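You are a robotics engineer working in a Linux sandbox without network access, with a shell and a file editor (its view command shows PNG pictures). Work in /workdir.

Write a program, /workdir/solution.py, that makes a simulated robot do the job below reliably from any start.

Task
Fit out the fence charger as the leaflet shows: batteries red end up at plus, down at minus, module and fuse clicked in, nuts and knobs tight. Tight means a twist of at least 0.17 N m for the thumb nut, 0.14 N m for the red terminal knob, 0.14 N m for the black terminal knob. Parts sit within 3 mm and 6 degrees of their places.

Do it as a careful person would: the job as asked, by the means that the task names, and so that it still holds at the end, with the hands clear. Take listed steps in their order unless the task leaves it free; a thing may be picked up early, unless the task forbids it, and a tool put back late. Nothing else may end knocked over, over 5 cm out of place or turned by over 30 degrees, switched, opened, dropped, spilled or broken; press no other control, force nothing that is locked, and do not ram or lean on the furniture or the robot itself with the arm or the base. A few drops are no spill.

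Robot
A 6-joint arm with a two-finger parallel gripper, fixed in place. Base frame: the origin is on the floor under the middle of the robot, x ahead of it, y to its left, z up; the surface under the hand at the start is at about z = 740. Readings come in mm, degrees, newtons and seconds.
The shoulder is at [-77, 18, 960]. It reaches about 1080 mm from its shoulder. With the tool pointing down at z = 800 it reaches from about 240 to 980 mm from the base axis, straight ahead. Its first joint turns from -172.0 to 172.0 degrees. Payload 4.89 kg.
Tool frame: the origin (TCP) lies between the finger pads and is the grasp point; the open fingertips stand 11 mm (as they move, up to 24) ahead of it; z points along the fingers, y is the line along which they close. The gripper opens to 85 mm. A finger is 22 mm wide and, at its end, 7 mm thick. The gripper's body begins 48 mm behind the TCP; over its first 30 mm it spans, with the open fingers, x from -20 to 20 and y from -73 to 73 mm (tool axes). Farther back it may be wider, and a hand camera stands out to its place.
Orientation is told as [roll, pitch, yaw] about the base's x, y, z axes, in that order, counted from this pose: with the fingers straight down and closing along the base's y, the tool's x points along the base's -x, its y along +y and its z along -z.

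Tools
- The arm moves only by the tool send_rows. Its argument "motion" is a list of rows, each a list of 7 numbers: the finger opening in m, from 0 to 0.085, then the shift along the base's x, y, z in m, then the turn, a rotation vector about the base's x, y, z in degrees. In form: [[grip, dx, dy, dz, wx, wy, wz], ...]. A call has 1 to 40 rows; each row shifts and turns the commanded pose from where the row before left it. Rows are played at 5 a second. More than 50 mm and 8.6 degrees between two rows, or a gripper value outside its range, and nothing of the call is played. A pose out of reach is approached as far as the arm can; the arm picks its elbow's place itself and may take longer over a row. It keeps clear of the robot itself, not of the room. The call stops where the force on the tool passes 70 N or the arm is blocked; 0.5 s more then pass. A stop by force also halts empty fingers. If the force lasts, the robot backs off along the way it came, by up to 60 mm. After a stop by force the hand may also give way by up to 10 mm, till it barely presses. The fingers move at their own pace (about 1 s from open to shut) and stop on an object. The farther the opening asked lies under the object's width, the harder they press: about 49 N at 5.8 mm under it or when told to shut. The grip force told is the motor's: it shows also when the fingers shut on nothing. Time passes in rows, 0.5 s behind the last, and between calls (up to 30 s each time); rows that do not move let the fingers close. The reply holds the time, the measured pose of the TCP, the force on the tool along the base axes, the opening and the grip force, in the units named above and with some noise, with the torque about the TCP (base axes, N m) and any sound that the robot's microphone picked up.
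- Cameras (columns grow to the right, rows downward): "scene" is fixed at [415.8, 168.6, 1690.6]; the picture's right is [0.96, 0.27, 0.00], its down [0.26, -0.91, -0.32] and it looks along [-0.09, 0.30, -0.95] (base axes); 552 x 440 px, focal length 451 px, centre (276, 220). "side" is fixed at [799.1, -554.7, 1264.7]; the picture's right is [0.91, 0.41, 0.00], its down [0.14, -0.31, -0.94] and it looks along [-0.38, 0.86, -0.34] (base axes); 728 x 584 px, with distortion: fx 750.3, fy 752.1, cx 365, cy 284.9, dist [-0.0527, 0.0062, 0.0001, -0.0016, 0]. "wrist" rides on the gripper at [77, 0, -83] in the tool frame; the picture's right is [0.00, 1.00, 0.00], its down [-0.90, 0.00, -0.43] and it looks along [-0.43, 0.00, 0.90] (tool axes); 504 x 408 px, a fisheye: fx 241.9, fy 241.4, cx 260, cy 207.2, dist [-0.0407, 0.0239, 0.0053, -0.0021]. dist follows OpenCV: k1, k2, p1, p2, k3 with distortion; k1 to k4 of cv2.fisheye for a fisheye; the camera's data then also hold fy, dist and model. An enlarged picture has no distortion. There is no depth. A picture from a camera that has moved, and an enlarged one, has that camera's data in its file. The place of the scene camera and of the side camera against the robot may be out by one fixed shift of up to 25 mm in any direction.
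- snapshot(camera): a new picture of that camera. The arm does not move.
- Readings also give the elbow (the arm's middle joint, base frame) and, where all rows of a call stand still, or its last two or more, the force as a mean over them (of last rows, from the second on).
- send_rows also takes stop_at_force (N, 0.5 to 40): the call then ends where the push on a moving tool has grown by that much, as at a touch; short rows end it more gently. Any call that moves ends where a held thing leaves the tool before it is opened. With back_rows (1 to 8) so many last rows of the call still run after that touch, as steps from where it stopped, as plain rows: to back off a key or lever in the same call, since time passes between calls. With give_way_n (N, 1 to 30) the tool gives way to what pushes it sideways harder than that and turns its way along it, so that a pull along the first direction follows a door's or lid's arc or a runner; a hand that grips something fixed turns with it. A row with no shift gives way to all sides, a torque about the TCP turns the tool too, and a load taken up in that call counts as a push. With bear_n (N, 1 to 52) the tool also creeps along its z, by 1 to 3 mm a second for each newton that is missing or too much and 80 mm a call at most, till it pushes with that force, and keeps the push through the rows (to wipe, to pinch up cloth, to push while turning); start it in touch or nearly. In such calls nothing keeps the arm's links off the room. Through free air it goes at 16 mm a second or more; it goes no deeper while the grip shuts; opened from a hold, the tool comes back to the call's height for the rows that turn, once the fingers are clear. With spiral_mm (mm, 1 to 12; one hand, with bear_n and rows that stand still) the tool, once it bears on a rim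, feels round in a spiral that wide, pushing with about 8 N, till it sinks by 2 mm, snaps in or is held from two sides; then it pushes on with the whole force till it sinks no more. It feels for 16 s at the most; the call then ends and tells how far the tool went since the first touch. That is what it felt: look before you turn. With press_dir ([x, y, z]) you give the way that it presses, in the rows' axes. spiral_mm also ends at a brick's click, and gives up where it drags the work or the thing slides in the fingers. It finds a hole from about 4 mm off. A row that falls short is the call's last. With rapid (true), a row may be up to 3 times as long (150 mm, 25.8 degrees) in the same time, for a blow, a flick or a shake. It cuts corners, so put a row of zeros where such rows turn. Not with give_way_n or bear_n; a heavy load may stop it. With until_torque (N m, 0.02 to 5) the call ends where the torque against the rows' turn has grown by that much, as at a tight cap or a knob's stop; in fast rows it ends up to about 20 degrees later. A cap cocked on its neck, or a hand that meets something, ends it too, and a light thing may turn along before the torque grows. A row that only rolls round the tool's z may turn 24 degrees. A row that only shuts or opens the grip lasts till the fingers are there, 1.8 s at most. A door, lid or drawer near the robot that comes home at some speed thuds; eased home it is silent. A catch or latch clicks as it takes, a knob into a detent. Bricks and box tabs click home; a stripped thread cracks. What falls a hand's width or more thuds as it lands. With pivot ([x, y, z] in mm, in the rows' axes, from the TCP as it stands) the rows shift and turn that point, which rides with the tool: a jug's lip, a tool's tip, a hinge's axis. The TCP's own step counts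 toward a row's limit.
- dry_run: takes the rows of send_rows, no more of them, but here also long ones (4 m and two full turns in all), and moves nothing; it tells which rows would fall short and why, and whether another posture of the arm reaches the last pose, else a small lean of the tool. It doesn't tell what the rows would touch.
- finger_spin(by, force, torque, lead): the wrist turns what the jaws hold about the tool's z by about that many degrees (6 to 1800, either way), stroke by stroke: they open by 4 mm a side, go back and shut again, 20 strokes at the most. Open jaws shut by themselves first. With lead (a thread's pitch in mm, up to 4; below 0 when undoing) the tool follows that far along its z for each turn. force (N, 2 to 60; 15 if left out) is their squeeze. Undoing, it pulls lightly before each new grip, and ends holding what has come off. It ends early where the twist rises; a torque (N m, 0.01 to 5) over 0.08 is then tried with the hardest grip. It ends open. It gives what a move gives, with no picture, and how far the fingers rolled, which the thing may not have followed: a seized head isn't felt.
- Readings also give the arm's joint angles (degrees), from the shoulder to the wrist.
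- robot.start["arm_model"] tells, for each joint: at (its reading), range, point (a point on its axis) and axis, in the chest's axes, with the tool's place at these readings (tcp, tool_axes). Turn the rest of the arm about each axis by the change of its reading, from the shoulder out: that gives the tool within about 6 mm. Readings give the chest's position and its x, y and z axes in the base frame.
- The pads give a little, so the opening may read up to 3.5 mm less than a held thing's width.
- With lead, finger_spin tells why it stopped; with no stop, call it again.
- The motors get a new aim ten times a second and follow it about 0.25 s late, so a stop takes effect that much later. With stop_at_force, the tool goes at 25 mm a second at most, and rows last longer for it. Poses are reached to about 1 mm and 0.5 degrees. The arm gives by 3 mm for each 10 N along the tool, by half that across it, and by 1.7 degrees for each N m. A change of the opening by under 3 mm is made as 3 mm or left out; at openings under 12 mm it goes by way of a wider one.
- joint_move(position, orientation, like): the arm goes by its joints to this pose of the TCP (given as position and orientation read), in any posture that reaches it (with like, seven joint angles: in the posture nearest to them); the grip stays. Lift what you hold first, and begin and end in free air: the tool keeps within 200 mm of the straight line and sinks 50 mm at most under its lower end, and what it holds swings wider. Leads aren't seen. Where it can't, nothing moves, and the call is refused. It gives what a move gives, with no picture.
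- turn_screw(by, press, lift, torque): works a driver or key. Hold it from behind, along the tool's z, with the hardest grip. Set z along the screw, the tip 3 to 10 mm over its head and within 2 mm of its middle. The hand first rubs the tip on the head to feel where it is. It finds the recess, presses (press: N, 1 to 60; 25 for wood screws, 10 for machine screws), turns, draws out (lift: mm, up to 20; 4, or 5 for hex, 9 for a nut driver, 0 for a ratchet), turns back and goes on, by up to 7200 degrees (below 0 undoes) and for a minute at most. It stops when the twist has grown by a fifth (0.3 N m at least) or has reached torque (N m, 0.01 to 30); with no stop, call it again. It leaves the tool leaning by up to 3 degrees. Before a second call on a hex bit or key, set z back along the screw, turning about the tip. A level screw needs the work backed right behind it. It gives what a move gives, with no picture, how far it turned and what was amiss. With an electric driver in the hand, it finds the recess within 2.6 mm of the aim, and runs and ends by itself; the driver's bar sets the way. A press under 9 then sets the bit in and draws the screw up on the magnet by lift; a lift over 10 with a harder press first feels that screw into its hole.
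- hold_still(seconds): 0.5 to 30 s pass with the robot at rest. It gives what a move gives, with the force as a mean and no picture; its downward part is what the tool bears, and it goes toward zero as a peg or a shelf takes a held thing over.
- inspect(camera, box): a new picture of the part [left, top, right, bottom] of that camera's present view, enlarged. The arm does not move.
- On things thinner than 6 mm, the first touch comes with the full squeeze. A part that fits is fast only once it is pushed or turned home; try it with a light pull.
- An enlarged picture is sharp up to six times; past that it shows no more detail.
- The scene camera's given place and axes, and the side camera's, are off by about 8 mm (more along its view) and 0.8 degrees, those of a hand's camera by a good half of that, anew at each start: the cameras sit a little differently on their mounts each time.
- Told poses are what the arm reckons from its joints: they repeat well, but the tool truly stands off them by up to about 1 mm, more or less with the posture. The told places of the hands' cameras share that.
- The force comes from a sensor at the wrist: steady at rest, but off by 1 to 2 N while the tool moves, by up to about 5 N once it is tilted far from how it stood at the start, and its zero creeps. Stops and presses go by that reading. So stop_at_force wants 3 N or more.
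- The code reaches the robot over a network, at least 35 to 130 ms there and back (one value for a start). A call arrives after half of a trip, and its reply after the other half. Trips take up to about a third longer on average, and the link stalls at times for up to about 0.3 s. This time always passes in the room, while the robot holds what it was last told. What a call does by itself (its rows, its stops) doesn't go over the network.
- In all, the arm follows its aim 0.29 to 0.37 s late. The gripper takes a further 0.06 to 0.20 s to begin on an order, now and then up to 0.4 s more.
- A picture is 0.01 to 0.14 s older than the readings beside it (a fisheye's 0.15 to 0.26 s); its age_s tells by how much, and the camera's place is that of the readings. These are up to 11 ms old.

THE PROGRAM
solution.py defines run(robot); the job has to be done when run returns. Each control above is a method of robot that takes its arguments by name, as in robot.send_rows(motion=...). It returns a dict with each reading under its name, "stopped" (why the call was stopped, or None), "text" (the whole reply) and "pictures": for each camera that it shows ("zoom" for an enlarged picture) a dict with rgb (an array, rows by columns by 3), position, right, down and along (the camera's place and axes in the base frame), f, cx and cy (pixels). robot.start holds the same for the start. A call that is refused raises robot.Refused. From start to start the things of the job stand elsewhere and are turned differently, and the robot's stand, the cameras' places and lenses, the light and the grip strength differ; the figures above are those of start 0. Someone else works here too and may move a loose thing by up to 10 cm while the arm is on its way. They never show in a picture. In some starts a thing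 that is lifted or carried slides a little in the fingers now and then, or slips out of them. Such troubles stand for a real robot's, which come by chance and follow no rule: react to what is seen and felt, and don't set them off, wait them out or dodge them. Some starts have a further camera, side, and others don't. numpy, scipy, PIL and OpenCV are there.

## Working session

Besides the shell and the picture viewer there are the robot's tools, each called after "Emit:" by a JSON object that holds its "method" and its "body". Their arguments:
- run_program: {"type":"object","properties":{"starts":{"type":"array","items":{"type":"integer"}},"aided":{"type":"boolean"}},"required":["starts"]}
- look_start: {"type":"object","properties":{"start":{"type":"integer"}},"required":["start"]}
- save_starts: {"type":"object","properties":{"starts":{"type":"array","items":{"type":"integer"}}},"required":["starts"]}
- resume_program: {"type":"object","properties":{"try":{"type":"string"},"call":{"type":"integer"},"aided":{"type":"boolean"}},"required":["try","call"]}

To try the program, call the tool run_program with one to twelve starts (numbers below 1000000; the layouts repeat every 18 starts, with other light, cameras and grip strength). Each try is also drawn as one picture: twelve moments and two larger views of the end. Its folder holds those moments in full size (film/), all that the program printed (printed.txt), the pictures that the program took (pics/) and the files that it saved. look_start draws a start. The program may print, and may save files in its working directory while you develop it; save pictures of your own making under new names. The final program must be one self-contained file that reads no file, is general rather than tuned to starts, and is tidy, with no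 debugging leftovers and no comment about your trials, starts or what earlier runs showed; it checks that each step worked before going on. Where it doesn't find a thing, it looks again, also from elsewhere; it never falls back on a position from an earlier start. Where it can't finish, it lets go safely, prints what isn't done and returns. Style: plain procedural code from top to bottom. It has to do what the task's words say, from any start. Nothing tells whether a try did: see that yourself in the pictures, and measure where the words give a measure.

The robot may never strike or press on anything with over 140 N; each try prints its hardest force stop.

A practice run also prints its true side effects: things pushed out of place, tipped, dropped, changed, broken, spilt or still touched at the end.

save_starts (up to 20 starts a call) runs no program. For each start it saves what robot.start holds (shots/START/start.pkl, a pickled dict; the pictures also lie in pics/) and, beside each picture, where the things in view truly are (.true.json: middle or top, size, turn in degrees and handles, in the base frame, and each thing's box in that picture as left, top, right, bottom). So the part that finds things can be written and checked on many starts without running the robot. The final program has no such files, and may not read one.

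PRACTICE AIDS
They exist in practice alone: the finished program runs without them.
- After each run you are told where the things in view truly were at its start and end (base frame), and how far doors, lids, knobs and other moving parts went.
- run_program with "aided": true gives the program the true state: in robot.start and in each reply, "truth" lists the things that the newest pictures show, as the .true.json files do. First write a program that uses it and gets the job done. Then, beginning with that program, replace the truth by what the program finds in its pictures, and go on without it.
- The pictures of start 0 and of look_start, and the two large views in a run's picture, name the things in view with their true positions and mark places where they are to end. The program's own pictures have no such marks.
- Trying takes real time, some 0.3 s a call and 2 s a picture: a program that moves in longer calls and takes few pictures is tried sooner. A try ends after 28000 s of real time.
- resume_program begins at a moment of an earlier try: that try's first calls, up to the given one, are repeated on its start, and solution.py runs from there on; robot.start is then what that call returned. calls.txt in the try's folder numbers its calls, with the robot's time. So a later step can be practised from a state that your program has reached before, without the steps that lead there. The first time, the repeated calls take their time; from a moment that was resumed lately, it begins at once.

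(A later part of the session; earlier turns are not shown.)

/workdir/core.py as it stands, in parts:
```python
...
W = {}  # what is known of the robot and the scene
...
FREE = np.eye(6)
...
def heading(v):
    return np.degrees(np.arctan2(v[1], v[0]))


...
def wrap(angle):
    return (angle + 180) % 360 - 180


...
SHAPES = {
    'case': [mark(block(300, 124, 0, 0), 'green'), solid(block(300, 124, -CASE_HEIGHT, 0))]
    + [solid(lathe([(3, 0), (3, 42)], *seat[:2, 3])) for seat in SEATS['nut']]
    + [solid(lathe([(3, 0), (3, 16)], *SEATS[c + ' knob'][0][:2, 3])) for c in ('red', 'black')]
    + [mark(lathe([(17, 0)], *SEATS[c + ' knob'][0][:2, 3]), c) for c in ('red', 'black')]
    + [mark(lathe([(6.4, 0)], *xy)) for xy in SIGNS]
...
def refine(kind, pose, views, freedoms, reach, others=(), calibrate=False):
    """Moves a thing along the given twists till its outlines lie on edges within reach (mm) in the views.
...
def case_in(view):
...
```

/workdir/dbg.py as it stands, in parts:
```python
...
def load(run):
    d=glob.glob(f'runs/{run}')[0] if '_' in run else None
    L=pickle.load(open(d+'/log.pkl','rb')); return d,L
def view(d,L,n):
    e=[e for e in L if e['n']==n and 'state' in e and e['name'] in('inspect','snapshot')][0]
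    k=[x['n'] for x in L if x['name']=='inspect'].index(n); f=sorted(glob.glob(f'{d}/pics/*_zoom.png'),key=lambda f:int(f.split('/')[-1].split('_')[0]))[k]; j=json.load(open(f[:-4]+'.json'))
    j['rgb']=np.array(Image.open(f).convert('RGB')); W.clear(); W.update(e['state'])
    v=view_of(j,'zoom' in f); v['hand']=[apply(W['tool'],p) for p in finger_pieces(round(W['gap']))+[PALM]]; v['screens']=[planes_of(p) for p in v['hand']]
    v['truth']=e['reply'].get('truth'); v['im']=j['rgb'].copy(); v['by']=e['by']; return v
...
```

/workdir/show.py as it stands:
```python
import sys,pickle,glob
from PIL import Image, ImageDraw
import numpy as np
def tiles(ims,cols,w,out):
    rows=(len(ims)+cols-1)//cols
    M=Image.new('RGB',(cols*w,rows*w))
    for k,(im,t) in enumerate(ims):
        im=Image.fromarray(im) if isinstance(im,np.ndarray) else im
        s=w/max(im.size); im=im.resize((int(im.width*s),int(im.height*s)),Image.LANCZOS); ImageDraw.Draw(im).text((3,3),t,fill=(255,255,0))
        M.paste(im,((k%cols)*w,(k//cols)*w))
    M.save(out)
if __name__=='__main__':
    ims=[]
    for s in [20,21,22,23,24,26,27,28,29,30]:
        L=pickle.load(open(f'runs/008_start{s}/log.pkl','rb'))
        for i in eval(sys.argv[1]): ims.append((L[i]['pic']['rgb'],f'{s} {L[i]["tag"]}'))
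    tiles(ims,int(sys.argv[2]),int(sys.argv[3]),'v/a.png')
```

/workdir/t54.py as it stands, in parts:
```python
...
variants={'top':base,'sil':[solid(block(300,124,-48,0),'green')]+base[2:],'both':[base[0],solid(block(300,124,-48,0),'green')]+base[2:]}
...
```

```bash
cd /workdir; sed -n 541,1066p p2.py
```

```text
    """A loose part of this kind. If none is known, the table and the case are searched, from two sides."""
    thing = confirmed(kind, (0, 40, -40)[len(W['troubles']) % 3])
    for swing, place in itertools.product((0, 55), SURVEY[:3] + ['case'] + SURVEY[3:]):
        if thing:
            break
        if place == 'case':
            survey_case(kind)
        else:
            survey([place], swing)
        thing = confirmed(kind, swing)
    if thing is None:
        raise LookupError(f'no loose {kind} is to be seen')
    return thing


def height_on(kind, seat, view):
    """How far over its seat a part stands in a view; None if it is not there."""
    if view is None:
        return None
    others = planes_at([('case', W['case'])] + [(k, W['case'] @ other) for k, other in W['fitted'] if other is not seat])
    poses = [raised(W['case'] @ seat, height) for height in np.arange(0, ENTRY[kind] + 3, 2.)]
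    pose, score = best_match(kind, poses, view, 0, others, freedoms=FREE[:3] * [[.03], [.03], [1]])
    height = pose[2, 3] - poses[0][2, 3]
    print('  seen', kind, 'height', round(height, 1), 'score', round(score, 2))  # dbg
    return height if score > (LEAST_SCORE[kind] if kind in THREADED else .4) else None


# ------------------------------------------------------------------ choosing grips

def open_seats(kind):
    if kind == 'battery':
        seats = [shift([*bore, -BORE_DEPTH]) if plus else shift([*bore, BATTERY_LENGTH - BORE_DEPTH]) @ UPTURNED
                 for bore, plus in zip(BORES, W['plus'])]
    else:
        seats = SEATS[kind]
    return [seat for seat in seats if not any(k == kind and norm(s[:2, 3] - seat[:2, 3]) < 1 for k, s in W['fitted'])]


def turns_of(kind):
    """The turns about its own axis after which a part is the same."""
    return [turn(angle * Z) for angle in range(0, 360, 15 if kind in ROUND else 180)]


def grips_on(kind, pose, bounds):
    """The ways in which the hand can take a part in this pose, easiest first."""
    (thin, wide), heights = GRIPS[kind]
    axis = pose[:3, 2]
    standing = abs(axis[2]) > .7
    leans = [45 if kind == 'battery' or axis[2] < 0 else 25] if standing else [35, 45, 55] + [70] * (kind == 'fuse')
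    leans = [0] + leans + [-lean for lean in leans]
    if standing and kind in ROUND:
        closings = [(pose[:3, :3] @ towards(angle), thin, leans) for angle in range(0, 180, 15)]
    else:
        closings = [(pose[:3, 1], thin, leans), (pose[:3, 0], wide, leans), (axis, length_of(kind), (0,))]
    grips, floor = [], np.vstack(corners_at([(kind, pose)]))[:, 2].min()
    for (closing, width, leans), sign in itertools.product(closings, (1, -1)):
        for lean in leans if width and abs(closing[2]) < .2 else ():
            z = turn(lean * closing)[:3, :3] @ -Z
            height = width / 2 if closing is axis else heights[int(z @ axis > -.5) + int(z @ axis > .5)]
            if kind in THREADED and abs(lean) > 30:  # a leaning finger must not reach past the far end
                height = 13.5 if z @ axis < 0 else length_of(kind) - 13.5
            tool = oriented(pose[:3, 3] + height * axis - GRIP_AHEAD * z, np.cross(sign * closing, z), z)
            lowest = apply(tool, finger_pieces(round(width))[0])[:, 2].min() - floor
            tool = raised(tool, max(0., 1.5 - lowest))
            cost = awkwardness(tool) + 2 * (closing is axis) + 3 * (abs(lean) == 25)
            options = [dict(tool=raised(tool, lift), opening=width + spare, cost=cost + lift / 3 + (16 - spare) / 8)
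                       for spare in (16, 11, 8) for lift in ((0, 9) if kind == 'module' and not standing else (0,))]
            grip = cheapest(options, lambda option: tightness(option['tool'], width, option['opening'], bounds))
            if grip:
                grips.append(dict(grip, width=width, hold=inv(pose) @ grip['tool'], kind=kind, origin=pose))
    return sorted(grips, key=lambda grip: grip['cost'])


def placing_for(grip, bounds, spares=(6,)):
    """The best open seat for a gripped part, with how far short of it and how wide the hand is to let go."""
    kind, options = grip['kind'], []
    for seat, own_turn in itertools.product(open_seats(kind), turns_of(kind)):
        tool = W['case'] @ seat @ own_turn @ grip['hold']
        cost = awkwardness(tool)
        if kind == 'battery':  # far bores first, so that no battery stands in the way of the next
            cost += (900 - norm(apply(W['case'], seat[:3, 3] * [1, 1, 0]) - W['shoulder'])) / 40
        for short, spare in itertools.product(SHORT_OF_SEAT[kind], spares):
            options.append(dict(seat=seat @ own_turn, short=short, spare=spare, tool=raised(tool, short),
                                cost=cost + short / (1 if kind in PLUGS else 6) + 6 - spare))
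    return cheapest(options, lambda o: tightness(o['tool'], grip['width'], grip['width'] + o['spare'], bounds))


def grip_for_seat(grips, bounds):
    """The best of the easiest few grips that take a part straight to a seat, or None."""
    placings = ((grip, placing_for(grip, bounds)) for grip in grips)
    plans = itertools.islice(((grip['cost'] + way['cost'], grip) for grip, way in placings if way), 3)
    return min(plans, key=lambda plan: plan[0], default=(0, None))[1]


def rests_for(kind, bounds):
    """Poses in which a part may be set down to be taken anew, handiest first."""
    if kind == 'fuse':
        yield from W['case'] @ FUSE_ON_COVER
    spots = [spot for spot in W['bare'].values() if spot is not None
             and np.sort(distances(spot[None] + 10 * Z, bounds)[:, 0])[1] > 65]
    spots.sort(key=lambda spot: norm(spot - W['bench'][:3, 3]) + 2 * abs(norm((spot - W['shoulder'])[:2]) - 560))
    for (orientation, height, period), spot in itertools.product(SET_DOWN[kind], spots[:24:3]):
        for yaw in (0, 180, 30, -30, 150, -150, 60, -60, 120, -120) if period else (0,):
            rest = turn((heading(W['shoulder'] - spot) + 90 + yaw) * Z) @ orientation
            yield shift(spot + height * Z - middle_of(kind, rest) * [1, 1, 0]) @ rest


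def ways_to_set_down(kind, grips, bounds):
    """For each resting pose that can be reached, the best grip and the pose that it gives the part."""
    for pose in rests_for(kind, bounds):
        options = [dict(grip=grip, pose=pose @ own_turn, tool=pose @ own_turn @ grip['hold'])
                   for grip in grips for own_turn in turns_of(kind)]
        options = [dict(option, cost=option['grip']['cost'] + awkwardness(option['tool']))
                   for option in options if abs(option['tool'][2, 1]) < .1]
        best = cheapest(options, lambda o: tightness(o['tool'], o['grip']['width'], o['grip']['width'] + 9, bounds))
        if best:
            yield best['grip'], best['pose']


def plan_for(thing, choosy):
    """A grip that takes a part straight to a seat, or else a grip and a better place from which to take it."""
    kind, bounds = thing['kind'], obstacles(but=thing)
    grips = grips_on(kind, thing['pose'], bounds)
    direct = grip_for_seat(grips, bounds)
    poor = direct and (direct['cost'] > grips[0]['cost'] + 4 if kind in PLUGS else direct['hold'][2, 2] > -.8)
    if direct and not (poor and choosy):
        return direct, None
    plans = [(direct, None)] if direct else []
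    for grip, rest in ways_to_set_down(kind, grips, bounds):
        askew = (nudged(rest, by * FREE[5]) for by in (-5, 5))
        if all(grip_for_seat(grips_on(kind, pose, bounds), bounds) for pose in askew):
            return grip, rest
        plans.append((grip, rest))
    if not plans:
        W['troubles'].append(shift(place_of(thing)))
        raise RuntimeError(f'there is no room to grip the {kind}')
    return plans[0]


# ------------------------------------------------------------------ handling parts

def pick_up(thing, grip):
    kind, W['aim'] = thing['kind'], grip['tool']
    travel(raised(grip['tool'], HOVER), grip['opening'])
    view = hand_view(np.vstack(corners_at([(kind, thing['pose'])])), 55)
    others = planes_at([('case', W['case'])] + [(t['kind'], t['pose']) for t in W['things'] if t is not thing])
    pose, score = best_match(kind, [thing['pose']], view, 6, others)
    print('  close look', twist_between(thing['pose'], pose).round(1), round(score, 2))  # dbg
    if score < LEAST_SCORE[kind] - .1:
        raise RuntimeError(f'the {kind} is no longer where it was')
    if kind in THREADED:
        other, other_score = identify(kind, view, project(view, place_of(thing)), thing['level'], others)
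        if other_score > score + .04 and other[:3, 2] @ pose[:3, 2] < .7:
            thing['pose'] = other
            raise RuntimeError(f'the {kind} lies another way than it seemed')
    if kind == 'battery':
        pose = refine(kind, pose, [view, thing['view']], FREE[[0, 1, 2, 5]], 3., others)[0]
    thing['pose'], tool = pose, pose @ grip['hold']
    moved = norm(tool[:3, 3] - grip['tool'][:3, 3]) > 2
    if moved and tightness(tool, grip['width'], grip['opening'], obstacles(but=thing)) == np.inf:
        raise RuntimeError(f'the {kind} has to be taken another way')
    settle(raised(tool, 36))
    touched = lower(32, 5., 4.)
    if not touched:
        settle(raised(tool, 4))
        touched = lower(4, 4., 1.)
    if touched and height_over(tool) > 2.5:
        raise RuntimeError(f'something is in the way of the fingers at the {kind}')
    if touched:
        move(raised(W['tool'], 1.5), pause=1)
    hold = inv(pose) @ W['tool']
    hold = hold @ shift((inv(hold) - inv(grip['hold']))[1, 3] * Y)  # the fingers centre the part
    jaws(grip['width'] - 9, pause=2)
    print('  gripped', kind, 'gap', W['gap'], 'force', W['force'].round(1), 'touched', touched)  # dbg
    if abs(W['gap'] - grip['width'] + .5) > 3.5:
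        jaws(grip['opening'])
        raise RuntimeError(f'the fingers did not get hold of the {kind}')
    W['things'] = [t for t in W['things'] if t is not thing]
    W['held'] = dict(grip, hold=hold, origin=pose)
    if send([3 * FREE[2]] * 3, stop_at_force=25.):
        move(tool, pause=1)
        let_go(grip['opening'] - grip['width'])
        raise RuntimeError(f'the {kind} is held fast')
    send([12 * FREE[2]] * 4)


def measure_hold():
    """Measures how the held part sits between the fingers. The farther it has slid, the plainer that must show."""
    held = W['held']
    kind, expected = held['kind'], W['tool'] @ inv(held['hold'])
    x, y, z = W['tool'][:3, :3].T
    pinch, none = apply(W['tool'], GRIP_AHEAD * Z), np.zeros(3)
    view = hand_view(np.vstack(corners_at([(kind, expected)])))
    freedoms = np.array([np.r_[.15 * x, none], np.r_[.15 * z, none], np.r_[.05 * y, none],
                         np.r_[.2 * np.radians(np.cross(y, expected[:3, 3] - pinch)), .2 * y], np.r_[none, .05 * z]])
    fits = [refine(kind, expected, [view], freedoms * [[.3], [.15], [1], [.05], [.3]], 1.5),
            refine(kind, expected, [view], freedoms, 2.5)]
    for angles in ([0], range(-40, 41, 5)):
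        poses = [shift(pinch) @ turn(angle * y) @ shift(-pinch) @ expected for angle in angles]
        pose = best_match(kind, poses, view, 12, margin=1.8, plane=W['tool'] @ ON_SIDE, freedoms=freedoms)[0]
        fits.append(refine(kind, pose, [view], freedoms, 1.5))

    def merit(pose, support):
        slide, tilt = middle_of(kind, pose) - middle_of(kind, expected), twist_between(expected, pose)[3:]
        return support + match(kind, pose, view, 1.8, none[None])[0] - .04 * norm(slide) - .02 * norm(tilt)

    pose, support = max(fits, key=lambda fit: merit(*fit))
    print('  hold', (inv(W['tool']) @ pose)[:3, 3].round(1) - inv(held['hold'])[:3, 3].round(1), (W['tool'][:3, :3].T @ twist_between(expected, pose)[3:]).round(1), round(support, 2), [k for k, f in enumerate(fits) if f[0] is pose])  # dbg
    if support > .4:
        held['hold'] = inv(pose) @ W['tool']


def let_go(spare):
    width, W['held'] = W['held']['width'], None
    jaws(width + spare, pause=1)


def set_down(pose):
    """Sets the held part down in this pose."""
    kind = W['held']['kind']
    travel(raised(pose @ W['held']['hold'], HOVER))
    measure_hold()
    settle(raised(pose @ W['held']['hold'], 14))
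    zero = W['force']
    lower(17)
    ease(zero)
    let_go(9)
    withdraw()
    level = np.vstack(corners_at([(kind, pose)]))[:, 2].min()
    W['things'].append(dict(kind=kind, pose=pose, score=1.2, level=level, view=None))


def line_up():
    """Carries the held part over an open seat and measures both there; gives the placing."""
    kind, case_checked = W['held']['kind'], False
    for _ in range(5):
        placing = placing_for(W['held'], obstacles(), (6, 4, 3))
        if placing is None:
            raise RuntimeError(f'the {kind} cannot reach its seat in this grip')
        W['aim'], seated = placing['tool'], W['case'] @ placing['seat']
        above = raised(seated @ W['held']['hold'], ENTRY[kind] + 45)
        aside = -125 * W['bench'][:3, 1] * (kind == 'cover')  # the cover would hide the case
        travel(shift(aside) @ above)
        around = level_grid(np.r_[seated[:2, 3], W['case'][2, 3]], 70, 140).reshape(-1, 3)
        if not track_case(hand_view(around)) and not case_checked:
            refind_case()
            case_checked = True
            continue
        if aside.any():
            travel(above)
        before = W['held']['hold']
        measure_hold()
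        change = twist_between(before, W['held']['hold'])
        if norm(change[:3]) < 5 and norm(change[3:]) < 6:
            return placing
    raise RuntimeError(f'the {kind} does not sit still in the fingers')


def push(force, zero, most_depth):
    """Pushes down step by step to a click, a force or a depth; gives how far it went on after it first bore."""
    start, bearing = W['tool'], None
    for _ in range(18):
        pressure = W['force'][2] - zero[2]
        if bearing is None and pressure > 3:
            bearing = W['tool']
        if 'snap' in W['heard'] or pressure > force or -height_over(start) > most_depth:
            break
        send([-1.1 * FREE[2]] * 2 + [STILL] * 2)
        print('    push', round(-height_over(start), 1), (W['force'] - zero).round(1), W['heard'])  # dbg
    advance = -height_over(start if bearing is None else bearing)
    ease(zero)
    return advance


# Where a part is tried, as distance and direction from the seat's middle, and with which multiple of the usual push.
TRIALS = ([(0, 0, 1)] + [(1.5, angle, 1) for angle in (90, 270, 0, 180)] + [(0, 0, 1.8)]
          + [(2.1, angle, 1.3) for angle in range(45, 360, 90)] + [(3.2, angle, 1.3) for angle in range(0, 360, 45)])


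def feel_in(placing):
    """Lowers the held part into or onto its seat. Where it lands on the rim, it is tried round about."""
    kind, entry = W['held']['kind'], ENTRY[W['held']['kind']]
    for number, (radius, angle, harder) in enumerate(TRIALS):
        goal = W['case'] @ shift(radius * towards(angle)) @ placing['seat'] @ W['held']['hold']
        settle(raised(goal, entry + 3.5))
        zero = W['force']
        lower(entry + 3.5 - placing['short'], 4.5 * (1 if kind in PLUGS else harder))
        inside = height_over(goal) < entry - 3
        if kind in PLUGS and not inside:  # a socket resists from its mouth on, but gives way
            inside = push(15 * harder, zero, 4.5) > 2.2
        print('  try', number, 'in by', round(entry - height_over(goal), 1), inside, 'force', (W['force'] - zero).round(1), 'off', twist_between(goal, W['tool'])[:2].round(1), W['heard'])  # dbg
        if inside:
            return goal, zero
        move(raised(W['tool'], 6), pause=2)
        if number % 3 == 0:
            measure_hold()
    raise RuntimeError(f'the {kind} does not go onto its seat')


def put_in():
    """Takes the held part to a seat and lets it go there; gives the seat."""
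    kind, placing = W['held']['kind'], line_up()
    W['heard'] = ''
    goal, zero = feel_in(placing)
    if kind in PLUGS:
        push(46., zero, height_over(goal) - (placing['short'] or -3))
    elif kind not in THREADED:
        for _ in range(3):
            left = height_over(goal) - placing['short']
            if left > 1.5:
                ease(zero)
                lower(left, 8.)
                print('  again', round(height_over(goal) - placing['short'], 1), (W['force'] - zero).round(1))  # dbg
    ease(zero)
    let_go(placing['spare'])
    if kind not in THREADED:
        withdraw()
    return placing['seat']


# ------------------------------------------------------------------ making parts fast

def press_home(kind, seat, height):
    """Presses on a part's top with the fingertips; gives how far over its seat it then is."""
    seated = W['case'] @ seat
    top = np.vstack(corners_at([(kind, seated)]))[:, 2].max()
    zero = press_point(np.r_[seated[:2, 3], top + height], height + 4)
    push(50. if kind in PLUGS else 25., zero, height + 4)
    left = W['tool'][2, 3] - tip_of(0) - top
    withdraw()
    print('  pressed', kind, round(left, 1), W['heard'])  # dbg
    return left


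def roll(angle, step=24., **options):
    count = int(np.ceil(abs(angle) / step))
    return send([np.r_[0, 0, 0, angle / count * W['tool'][:3, 2]]] * count + [STILL], **options)


def tighten(kind, first, last):
    """Turns on in small steps with the hardest grip; gives the greatest twist reached."""
    width, wanted = GRIPS[kind][0][0], LEAST_TWIST[kind] + .11
    if spin_of(W['tool']) > last - 70:
        roll(max(first, last - 90) - spin_of(W['tool']))
    rest = np.mean([note(W['robot'].hold_still(seconds=.5))['wrist_torque'][2] for _ in range(2)])
    jaws(width - 9, pause=1)
    twists = [0.]
    while max(twists) < wanted and max(twists[-6:]) + (len(twists) < 7) > .06 and spin_of(W['tool']) < last - 3:
        roll(5. if twists[-1] < .15 else 2.5)
        twists.append(W['twist'] - rest)
        print('    tighten', round(spin_of(W['tool']), 1), round(twists[-1], 3), W['gap'], W['heard'])  # dbg
        if sum(twist > wanted - .05 for twist in twists) > 3:
            break
    jaws(width + 8, pause=1)
    return max(twists)


def screw_home(kind, seat):
    """Runs a nut or knob down its thread, stroke by stroke, and tightens it. False if that fails."""
    width = GRIPS[kind][0][0]
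    place = (W['case'] @ seat)[:3, 3] + ((3.5 if kind == 'nut' else 6.) + tip_of(width)) * Z
    bounds = obstacles()
    free = [spin for spin in range(-160, 161, 10) if clearance(stance(place, -Z, spin), width + 9, bounds) > 2.5]
    arc = max(np.split(free, np.flatnonzero(np.diff(free) > 10) + 1), key=len)
    if len(arc) < 5:
        raise RuntimeError(f'there is no room to turn the {kind}')
    first, last = arc[0] + 4, arc[-1] - 4
    W['opening'] = width + 9.
    if W['tool'][2, 2] > -.99 or norm(W['tool'][:3, 3] - place) > 20 or not first <= spin_of(W['tool']) <= last:
        withdraw(40)
        travel(stance(place + 45 * Z, -Z, first))
    settle(stance(np.r_[place[:2], W['tool'][2, 3]], -Z, spin_of(W['tool'])))
    if lower(W['tool'][2, 3] - place[2], 5., 4.):
        withdraw()
        return False
    turned = 0.  # dbg
    for _ in range(int(3600 / (last - first)) + 2):
        if spin_of(W['tool']) > first + 5:
            roll(first - spin_of(W['tool']))
        if norm(W['tool'][:3, 3] - place) > 1.3:
            settle(stance(place, -Z, spin_of(W['tool'])))
        zero, rest, begun = W['force'], W['twist'], spin_of(W['tool'])  # dbg
        jaws(width - 5)
        if W['squeeze'] < 10 or W['gap'] < width - 3.5:
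            break
        stopped = roll(last - spin_of(W['tool']), until_torque=.1)
        turned += spin_of(W['tool']) - begun  # dbg
        print('  stroke', round(turned), 'twist', round(W['twist'] - rest, 3), 'force', (W['force'] - zero).round(1), 'gap', W['gap'], (stopped or '')[:40], W['heard'])  # dbg
        jaws(width + 8)
        if 'torque' in (stopped or '') and tighten(kind, first, last) > LEAST_TWIST[kind] + .06:
            print('  screwed', kind, round(turned))  # dbg
            withdraw()
            return True
    jaws(width + 8)
    withdraw()
    return False


def height_seen(kind, seat):
    """How far over its seat a part stands; looked at from more sides unless it is plainly home. None if it is gone."""
    corners = np.vstack(corners_at([(kind, W['case'] @ seat)]))
    heights = [height_on(kind, seat, hand_view(corners, 60))]
    for swing in (0, 60, -60):
        if heights[-1] is None or (heights[-1] > 2.5 and kind in THREADED):
            heights.append(height_on(kind, seat, look_at(corners.mean(0), 220, swing, 25, 70)))
    return min((height for height in heights if height is not None), default=None)


def make_fast(kind, seat):
    """Sees to it that a part which was let go at its seat is home. False if it is not there."""
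    if kind in PLUGS and 'snap' in W['heard']:
        return True
    tight = kind in THREADED and screw_home(kind, seat)
    height = height_seen(kind, seat)
    if height is None:
        return tight
    if kind in PLUGS or (height > 2.5 and kind not in THREADED):
        height = press_home(kind, seat, ENTRY[kind] if kind in PLUGS else height)
    if height > 2.5 and 'snap' not in W['heard']:
        raise RuntimeError(f'the {kind} stands {height:.0f} mm over its seat')
    if kind in THREADED and not tight:
        raise RuntimeError(f'the {kind} is not tight')
    return height > -3


# ------------------------------------------------------------------ the job

ORDER = ['battery'] * 6 + ['cover', 'nut', 'nut', 'module', 'fuse', 'red knob', 'black knob']


def missing():
    kinds = list(ORDER)
    for kind, _ in W['fitted']:
        kinds.remove(kind)
    return kinds


def free_the_hand():
    """Lifts the hand clear and puts a held part back where it came from."""
    if W['tool'][2, 3] < W['table'] + 150:
        if not W['held'] and W['opening'] < W['gap'] - 2:
            jaws(W['gap'] + 8)
        withdraw()
    if W['held']:
        set_down(W['held']['origin'])


def fetch(kind):
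    """Gets a part of this kind into the hand, in a grip that takes it to a seat."""
    for moves in range(5):
        thing = find(kind)
        grip, rest = plan_for(thing, choosy=moves < (1 if kind in PLUGS else 3 if kind in THREADED else 0))
        print(kind, 'at', place_of(thing).round(), round(thing['score'], 2), 'grip', grip['width'], grip['opening'], round(grip['cost'], 1), 'lean', round(np.degrees(np.arccos(min(1, -grip['tool'][2, 2])))), 'rest', rest is not None)  # dbg
        pick_up(thing, grip)
        if rest is None:
            return
        W['aim'] = rest @ grip['hold']
        set_down(rest)
    raise RuntimeError(f'the {kind} cannot be taken in a fitting grip')


def fit(kind):
    """Fits one part of this kind, starting afresh whenever something goes amiss."""
    seat = None
    for attempt in range(8):
        W['aim'] = None
        try:
            if attempt:
                free_the_hand()
                refind_case()
            if seat is None:
                fetch(kind)
                seat = put_in()
            if make_fast(kind, seat):
                W['fitted'].append((kind, seat))
                print('fitted', kind)  # dbg
                return
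            seat = None
            raise RuntimeError(f'the {kind} is not on its seat')
        except (RuntimeError, W['robot'].Refused) as trouble:
            print(f'Trying again: {trouble}.')
            W['troubles'] += [W['aim']] * (W['aim'] is not None)
    raise LookupError(f'the {kind} could not be fitted')


def review_batteries():
    """Strikes from the list any battery that is not seen in its bore the right way up."""
    doubtful = [seat for _, seat in W['fitted']]
    for swing in (0, 60, -60):
        if doubtful:
            view = look_at(apply(W['case'], SEATS['cover'][0][:3, 3]), 260, swing, 10, 100)
            doubtful = [seat for seat in doubtful if height_on('battery', seat, view) is None]
    W['fitted'] = [(kind, seat) for kind, seat in W['fitted'] if not any(seat is other for other in doubtful)]


def begin(robot):
    W.clear()
    W.update(robot=robot, mount=np.eye(4), table=740., wood=np.float32([.39, -.44, 4.5]), heard='', held=None,
             things=[], fitted=[], felt=[], troubles=[], aim=None, tray=[], bare={}, ends=[-300., 300.], lens=robot.start['pictures']['wrist'],
             shoulder=np.array(robot.start['chest position']) + robot.start['arm_model']['point'][0])
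    note(robot.start)
    W['opening'] = min(85., W['gap'])
    W['camera'] = inv(W['tool']) @ view_of(W['lens'], True)['told']
    W['case'] = W['bench'] = W['leaflet'] = shift(-1000 * Z)


def run(robot):
    begin(robot)
    try:
        find_case()
        calibrate()
        survey(SURVEY[:3])
        for _ in range(2 * len(ORDER)):
            if missing()[:1] == ['cover']:
                review_batteries()
            if missing():
                fit(missing()[0])
    except (RuntimeError, LookupError, robot.Refused) as trouble:
        print(f'Stopped: {trouble}.')
    try:
        free_the_hand()
        if W['case'][2, 3] > 0:
            look_at(W['case'][:3, 3], 380)
    except (RuntimeError, robot.Refused) as trouble:
        print(f'The hand stays where it is: {trouble}.')
    print('Not done: ' + ', '.join(missing()) if missing() else 'Done: the fence charger is fitted out.')
```

```bash
cd /workdir; cat dev.py ed.py build.py dbg.py calls.py res.py stub.py solution.py t54.py
```

```text
"""Development wrapper: logs calls and state."""
import pickle,time,copy,builtins,traceback,sys,os
import numpy as np
import core
from core import W
CHAOS={}; RNG=np.random.default_rng(); LOG=[]; ECHO=[]; N=[0]; T0=[time.time()]; CLOCK=[0.]
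def state():
    s={k:v for k,v in W.items() if k not in('robot','lens','things')}
    s['things']=[dict(t,view=None) for t in W.get('things',[])]
    return copy.deepcopy(s)
class Proxy:
    def __init__(s,robot): s.r=robot; s.start=robot.start; s.Refused=robot.Refused
    def __getattr__(s,name):
        f=getattr(s.r,name)
        def call(**k):
            by=[x.name for x in traceback.extract_stack()[-5:-1]]
            if name=='send_rows' and W.get('held') and 'travel' in by and CHAOS.get(W['held']['kind']) and len(k['motion'])>4:
                CHAOS[W['held']['kind']]-=1; m=[list(x) for x in k['motion']]; i=int(RNG.integers(0,len(m)-2)); g=m[0][0]
                m=m[:i+4]
                for x in m[i:]: x[0]=min(.085,W['held']['width']/1000+.01)
                f(motion=m); N[0]+=1; k=dict(motion=[[g,0,0,0,0,0,0]]*3); core.print('CHAOS drop',W['held']['kind'],i,len(m))
            r=f(**k); N[0]+=1; CLOCK[0]=r.get('clock',CLOCK[0])
            e=dict(n=N[0],name=name,args={a:b for a,b in k.items() if a!='motion'},rows=len(k.get('motion',[])),reply={a:b for a,b in r.items() if a not in('pictures','text')},by=[x.name for x in traceback.extract_stack()[-5:-1]])
            if name in('inspect','snapshot'): e['state']=state()
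            if r.get('stopped') or r.get('heard'): e['text']=r['text']
            LOG.append(e); return r
        return call
def go(robot,resume=None):
    out=open('log.txt','w')
    def pr(*a):
        line=f'{N[0]} {CLOCK[0]:.0f}s '+' '.join(str(x) for x in a); out.write(line+'\n'); out.flush()
        if str(a[0]).startswith(('Trying','Stopped','The hand','Not done','Done')) and (ECHO.append(1) or len(ECHO)<5 or not str(a[0]).startswith('Trying')): builtins.print(line)
    core.print=pr
    np.set_printoptions(suppress=True,precision=2,linewidth=200)
    fit=core.fit
    def logged(*a):
        LOG.append(dict(n=N[0],name='fit',state=state())); pr('== fit',a); pickle.dump(LOG,open('log.pkl','wb')); return fit(*a)
    core.fit=logged
    p=Proxy(robot); LOG.append(dict(n=0,name='start',reply={'truth':robot.start.get('truth')}))
    try:
        if resume: resume(p)
        else: core.run(p)
    except Exception:
        pr('Stopped: CRASH',traceback.format_exc()[-900:])
    finally:
        LOG.append(dict(n=N[0],name='end',state=state())); pickle.dump(LOG,open('log.pkl','wb')); core.fit=fit
        builtins.print('calls',N[0],'clock',CLOCK[0],'real',round(time.time()-T0[0]),'cpu',round(time.process_time()))
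def edit(path,*pairs):
    s=open(path).read()
    for a,b in zip(pairs[::2],pairs[1::2]):
        assert s.count(a)==1,(s.count(a),a)
        s=s.replace(a,b)
    open(path,'w').write(s)
    open('/workdir/core.py','w').write(open('/workdir/p1.py').read()+open('/workdir/p2.py').read())
def between(path,a,b,new):
    s=open(path).read(); assert s.count(a)==1,(s.count(a),a); i=s.index(a); j=s.index(b,i+1)
    open(path,'w').write(s[:i]+new+s[j:]); edit(path)
import re,py_compile,sys
src=open('p1.py').read()+open('p2.py').read()
out='\n'.join(l for l in src.split('\n') if not l.rstrip().endswith('# dbg'))
open('final.py','w').write(out)
py_compile.compile('final.py',doraise=True)
print(len(out.split('\n')),'lines; long:',[i+1 for i,l in enumerate(out.split('\n')) if len(l)>120])
import pickle,json,glob,sys,numpy as np,cv2
from PIL import Image
import core
from core import *
from show import tiles
np.set_printoptions(suppress=True,precision=2,linewidth=200)
def load(run):
    d=glob.glob(f'runs/{run}')[0] if '_' in run else None
    L=pickle.load(open(d+'/log.pkl','rb')); return d,L
def view(d,L,n):
    e=[e for e in L if e['n']==n and 'state' in e and e['name'] in('inspect','snapshot')][0]
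    k=[x['n'] for x in L if x['name']=='inspect'].index(n); f=sorted(glob.glob(f'{d}/pics/*_zoom.png'),key=lambda f:int(f.split('/')[-1].split('_')[0]))[k]; j=json.load(open(f[:-4]+'.json'))
    j['rgb']=np.array(Image.open(f).convert('RGB')); W.clear(); W.update(e['state'])
    v=view_of(j,'zoom' in f); v['hand']=[apply(W['tool'],p) for p in finger_pieces(round(W['gap']))+[PALM]]; v['screens']=[planes_of(p) for p in v['hand']]
    v['truth']=e['reply'].get('truth'); v['im']=j['rgb'].copy(); v['by']=e['by']; return v
def draw(v,kind,pose,col=(0,255,255),others=()):
    _,u,_,_,seen=outline(kind,pose,v,others)
    for q in u[seen]: cv2.circle(v['im'],tuple(np.round(q*4).astype(int)),4,col,-1,shift=2)
def after(L,n): return [e for e in L if e['n']>=n and 'state' in e and (e['n']>n or e['name'] in('fit','end'))][0]['state']
def overlay(d,L,n):
    v=view(d,L,n); s=after(L,n); held=[(W['held']['kind'],W['tool']@inv(s['held']['hold'] if s['held'] else W['held']['hold']))] if W['held'] else []
    o=planes_at(fitted_parts()+held)
    draw(v,'case',s['case'],others=o); draw(v,'leaflet',s['leaflet'],(255,0,0),planes_at([('case',s['case'])]))
    for k,p in held: draw(v,k,p,(255,255,0))
    for t in s['things']: draw(v,t['kind'],t['pose'],(255,0,255))
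    return v['im'],f'{d[5:]} {n} {v["by"][-2]}'
if __name__=='__main__':
    ims=[]
    for a in sys.argv[2:]:
        r,ns=a.split(':'); d,L=load(r)
        ims+=[overlay(d,L,int(n)) for n in ns.split(',')]
    tiles(ims,min(4,len(ims)),int(sys.argv[1]),'v/a.png')
from dbg import *
d,L=load(sys.argv[1]); a,b=int(sys.argv[2]),int(sys.argv[3]); name=sys.argv[4] if len(sys.argv)>4 else None
for e in L:
    if a<=e['n']<=b and 'reply' in e:
        r=e['reply']; ts=[(t['centre'],t['yaw'],t['tilt']) for t in r.get('truth') or [] if name and name in t['name']]
        print(e['n'],e['by'][-3:-1],e['rows'],r.get('position'),r.get('wrist_force'),r.get('finger_gap'),(r.get('stopped') or '')[8:50],r.get('heard') or '',ts if e['name']=='inspect' else '')
import pickle,numpy as np,core
from core import *
def restore(p,run,n):
    L=pickle.load(open(f'/workdir/runs/{run}/log.pkl','rb'))
    s=[e for e in L if e['n']>=n and 'state' in e and (e['n']>n or e['name'] in('fit','end'))][0]['state']
    last=[e for e in L if e['n']<=n and e['name']=='send_rows'][-1]
    here=[e for e in L if e['n']<=n and 'state' in e][-1]['state']
    W.clear(); W.update(here)
    W['robot']=p; W['lens']=pickle.load(open(f'/workdir/shots/{int(run.split("start")[1])%18}/start.pkl','rb'))['pictures']['wrist']
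    for t in W['things']: t['view']=None
    send([STILL]*2)
    return L
import sys; sys.path.insert(0,'/workdir')
import dev
def run(robot): dev.go(robot)
import sys; sys.path.insert(0,'/workdir')
import dev, core
def run(robot):
    core.ORDER[:]=['cover','nut','module','fuse','red knob','black knob']
    dev.CHAOS.update({'nut':1,'module':1,'fuse':1,'red knob':1,'black knob':1})
    dev.go(robot)
from dbg import *
import core,os
if not os.path.exists('caseviews.pkl'):
    V=[]
    for f in sorted(glob.glob('runs/01[35]_start*/log.pkl')):
        d,L=load(f.split('/')[1]); cal=[e for e in L if e['name']=='fit'][0]['state']['case']; cnt={}
        for e in L:
            if e['name']=='inspect' and (e['by'][-2]=='line_up' or e['by'][-3] in('refind_case','run')):
                kind=e['state']['held']['kind'] if e['by'][-2]=='line_up' else 'over'; cnt[kind]=cnt.get(kind,0)+1
                if cnt[kind]>(3 if kind in('over','battery') else 2): continue
                v=view(d,L,e['n']); t=[t for t in v['truth'] or [] if 'case' in t['name']]
                if not t: continue
                v['rgb']=v['rgb'].astype(np.uint8); v.pop('im')
                V.append((d[5:],e['n'],kind,v,dict(W),cal,t[0]))
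    pickle.dump(V,open('caseviews.pkl','wb'))
V=pickle.load(open('caseviews.pkl','rb'))
base=list(SHAPES['case'])
variants={'top':base,'sil':[solid(block(300,124,-48,0),'green')]+base[2:],'both':[base[0],solid(block(300,124,-48,0),'green')]+base[2:]}
if __name__=='__main__':
  for name,sh in variants.items():
   for reach,off in ((3,0),(7,4)):
    SHAPES['case']=sh; out={}; rng=np.random.default_rng(0)
    for run,n,kind,v,st,cal,t in V:
        W.clear(); W.update(st); v=dict(v,rgb=v['rgb'].astype(np.float32))
        ref=cal.copy(); dxy=np.array(t['centre'][:2])-cal[:2,3]
        pose=nudged(cal,np.r_[off*towards(rng.uniform(0,360)),0,0,0]); fr=FREE[[0,1,2,5]]*[[.1],[.1],[.1],[.03]]
        pose,sup=refine('case',pose,[v],fr*(3 if off else 1),reach,over_case()); pose,sup=refine('case',pose,[v],fr,3,over_case())
        p=apply(inv(cal),W['tool'][:3,3]*[1,1,0]+cal[2,3]*Z) if kind!='over' else np.array([-136,0,0])
        out.setdefault(kind,[]).append((norm((apply(pose,p)-apply(cal,p))[:2]),sup))
    print(name,reach,' | '.join(f"{k[:5]} {np.percentile(np.array(x)[:,0],[50,90,100]).round(1)} {np.percentile(np.array(x)[:,1],[0,50]).round(2)}" for k,x in sorted(out.items())))
```

```bash
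cd /workdir; nproc; ls runs | sed 's/_start.*//' | uniq -c; cat > t60.py <<'EOF'
from dbg import *
import core,os
from t54 import variants
res={k:[] for k in variants}
for f in sorted(glob.glob('runs/01[35]_start*/log.pkl')):
    d,L=load(f.split('/')[1])
    ns=[e['n'] for e in L if e['name']=='inspect' and 'calibrate' in e['by'] and 'find_leaflet' not in e['by']][:4]
    n0=[e['n'] for e in L if e['name']=='inspect' and 'find_case' in e['by']][-1]
    line=d[5:]
    for name,sh in variants.items():
        SHAPES['case']=sh
        v=view(d,L,n0); pose,s0=case_in(v)
        views=[view(d,L,n) for n in ns]; W['mount']=np.eye(4)
        for reach in (9.,5.,3.): pose,sup=refine('case',pose,views,FREE[[0,1,2,5]],reach,calibrate=True)
        t=[t for t in views[0]['truth'] if 'case' in t['name']][0]
        err=pose[:3,3]-np.array(t['centre'])
        res[name].append(np.r_[err,wrap(2*(heading(pose[:3,0])-t['yaw']))/2,s0,sup])
        line+=f' | {name} {res[name][-1].round(2)}'
    print(line)
for k,x in res.items(): print(k,np.mean(x,0),np.std(x,0),np.min(x,0)[-2:])
EOF
python t60.py
```

```text
2
      1 002
      1 003
      1 004
      1 005
      1 006
      1 007
     12 008
      2 009
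     12 010
      1 011
      1 012
      8 013
      6 014
      6 015
013_start12 | top [-0.37 -1.26  2.44  0.54  0.7   0.83] | sil [-0.37 -1.2   3.08  0.15  0.79  0.85] | both [-0.34 -1.28  2.87  0.31  0.73  0.86]
013_start13 | top [ 0.69 -0.21  1.15 -0.62  0.73  0.88] | sil [ 0.75 -0.22  1.62 -0.47  0.79  0.89] | both [ 0.69 -0.18  1.64 -0.56  0.74  0.89]
013_start14 | top [-1.4   1.56  3.83 -0.53  0.71  0.86] | sil [-1.38  1.55  4.27 -0.31  0.78  0.89] | both [-1.42  1.57  4.25 -0.3   0.78  0.88]
013_start16 | top [0.21 0.02 2.97 0.34 0.66 0.84] | sil [0.25 0.03 3.62 0.62 0.79 0.86] | both [0.24 0.03 3.36 0.5  0.75 0.86]
013_start17 | top [-0.59 -0.93  1.89  0.51  0.72  0.85] | sil [-0.57 -0.93  2.53  0.72  0.8   0.86] | both [-0.57 -0.92  2.21  0.59  0.75  0.87]
013_start38 | top [-0.02 -0.51  2.41 -0.14  0.7   0.89] | sil [ 0.02 -0.52  2.9   0.    0.79  0.9 ] | both [-0.01 -0.5   2.55 -0.12  0.74  0.9 ]
013_start39 | top [-0.29 -1.49  2.75  0.75  0.72  0.85] | sil [-7.93 -2.02  2.74  2.84  0.81  0.6 ] | both [-7.82 -2.04  2.7   2.88  0.78  0.6 ]
013_start43 | top [-0.39 -0.56  3.77  0.9   0.71  0.84] | sil [-0.32 -0.57  4.2   1.07  0.79  0.87] | both [-0.36 -0.55  3.98  0.94  0.76  0.87]
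015_start14 | top [-1.4   1.57  3.66 -0.59  0.71  0.85] | sil [-1.37  1.58  4.08 -0.42  0.78  0.88] | both [-1.4   1.59  4.05 -0.41  0.79  0.87]
015_start17 | top [-0.63 -0.88  2.15  0.47  0.74  0.85] | sil [-0.6  -0.88  2.75  0.65  0.8   0.85] | both [-0.61 -0.85  2.45  0.57  0.76  0.87]
015_start2 | top [ 1.79 -0.26  2.83  0.15  0.67  0.88] | sil [ 1.82 -0.26  3.11  0.25  0.81  0.88] | both [ 1.82 -0.26  2.91  0.19  0.74  0.89]
015_start5 | top [-0.8  -0.6   2.56  0.32  0.73  0.88] | sil [-0.78 -0.58  2.87  0.32  0.78  0.88] | both [-0.8  -0.61  2.74  0.31  0.76  0.9 ]
015_start7 | top [ 0.2  -1.37  3.24 -0.11  0.73  0.85] | sil [ 0.22 -1.39  3.77  0.03  0.81  0.89] | both [ 0.2  -1.36  3.62  0.03  0.76  0.87]
015_start9 | top [ 0.14 -0.03  2.65 -0.21  0.74  0.87] | sil [ 0.18 -0.03  3.05 -0.1   0.78  0.89] | both [ 0.14 -0.02  2.88 -0.07  0.74  0.89]
top [-0.2  -0.35  2.74  0.13  0.71  0.86] [0.8  0.91 0.72 0.48 0.02 0.02] [0.66 0.83]
sil [-0.72 -0.39  3.19  0.38  0.79  0.86] [2.15 0.96 0.71 0.81 0.01 0.07] [0.78 0.6 ]
both [-0.73 -0.38  3.01  0.35  0.76  0.86] [2.12 0.97 0.72 0.81 0.02 0.07] [0.73 0.6 ]
```

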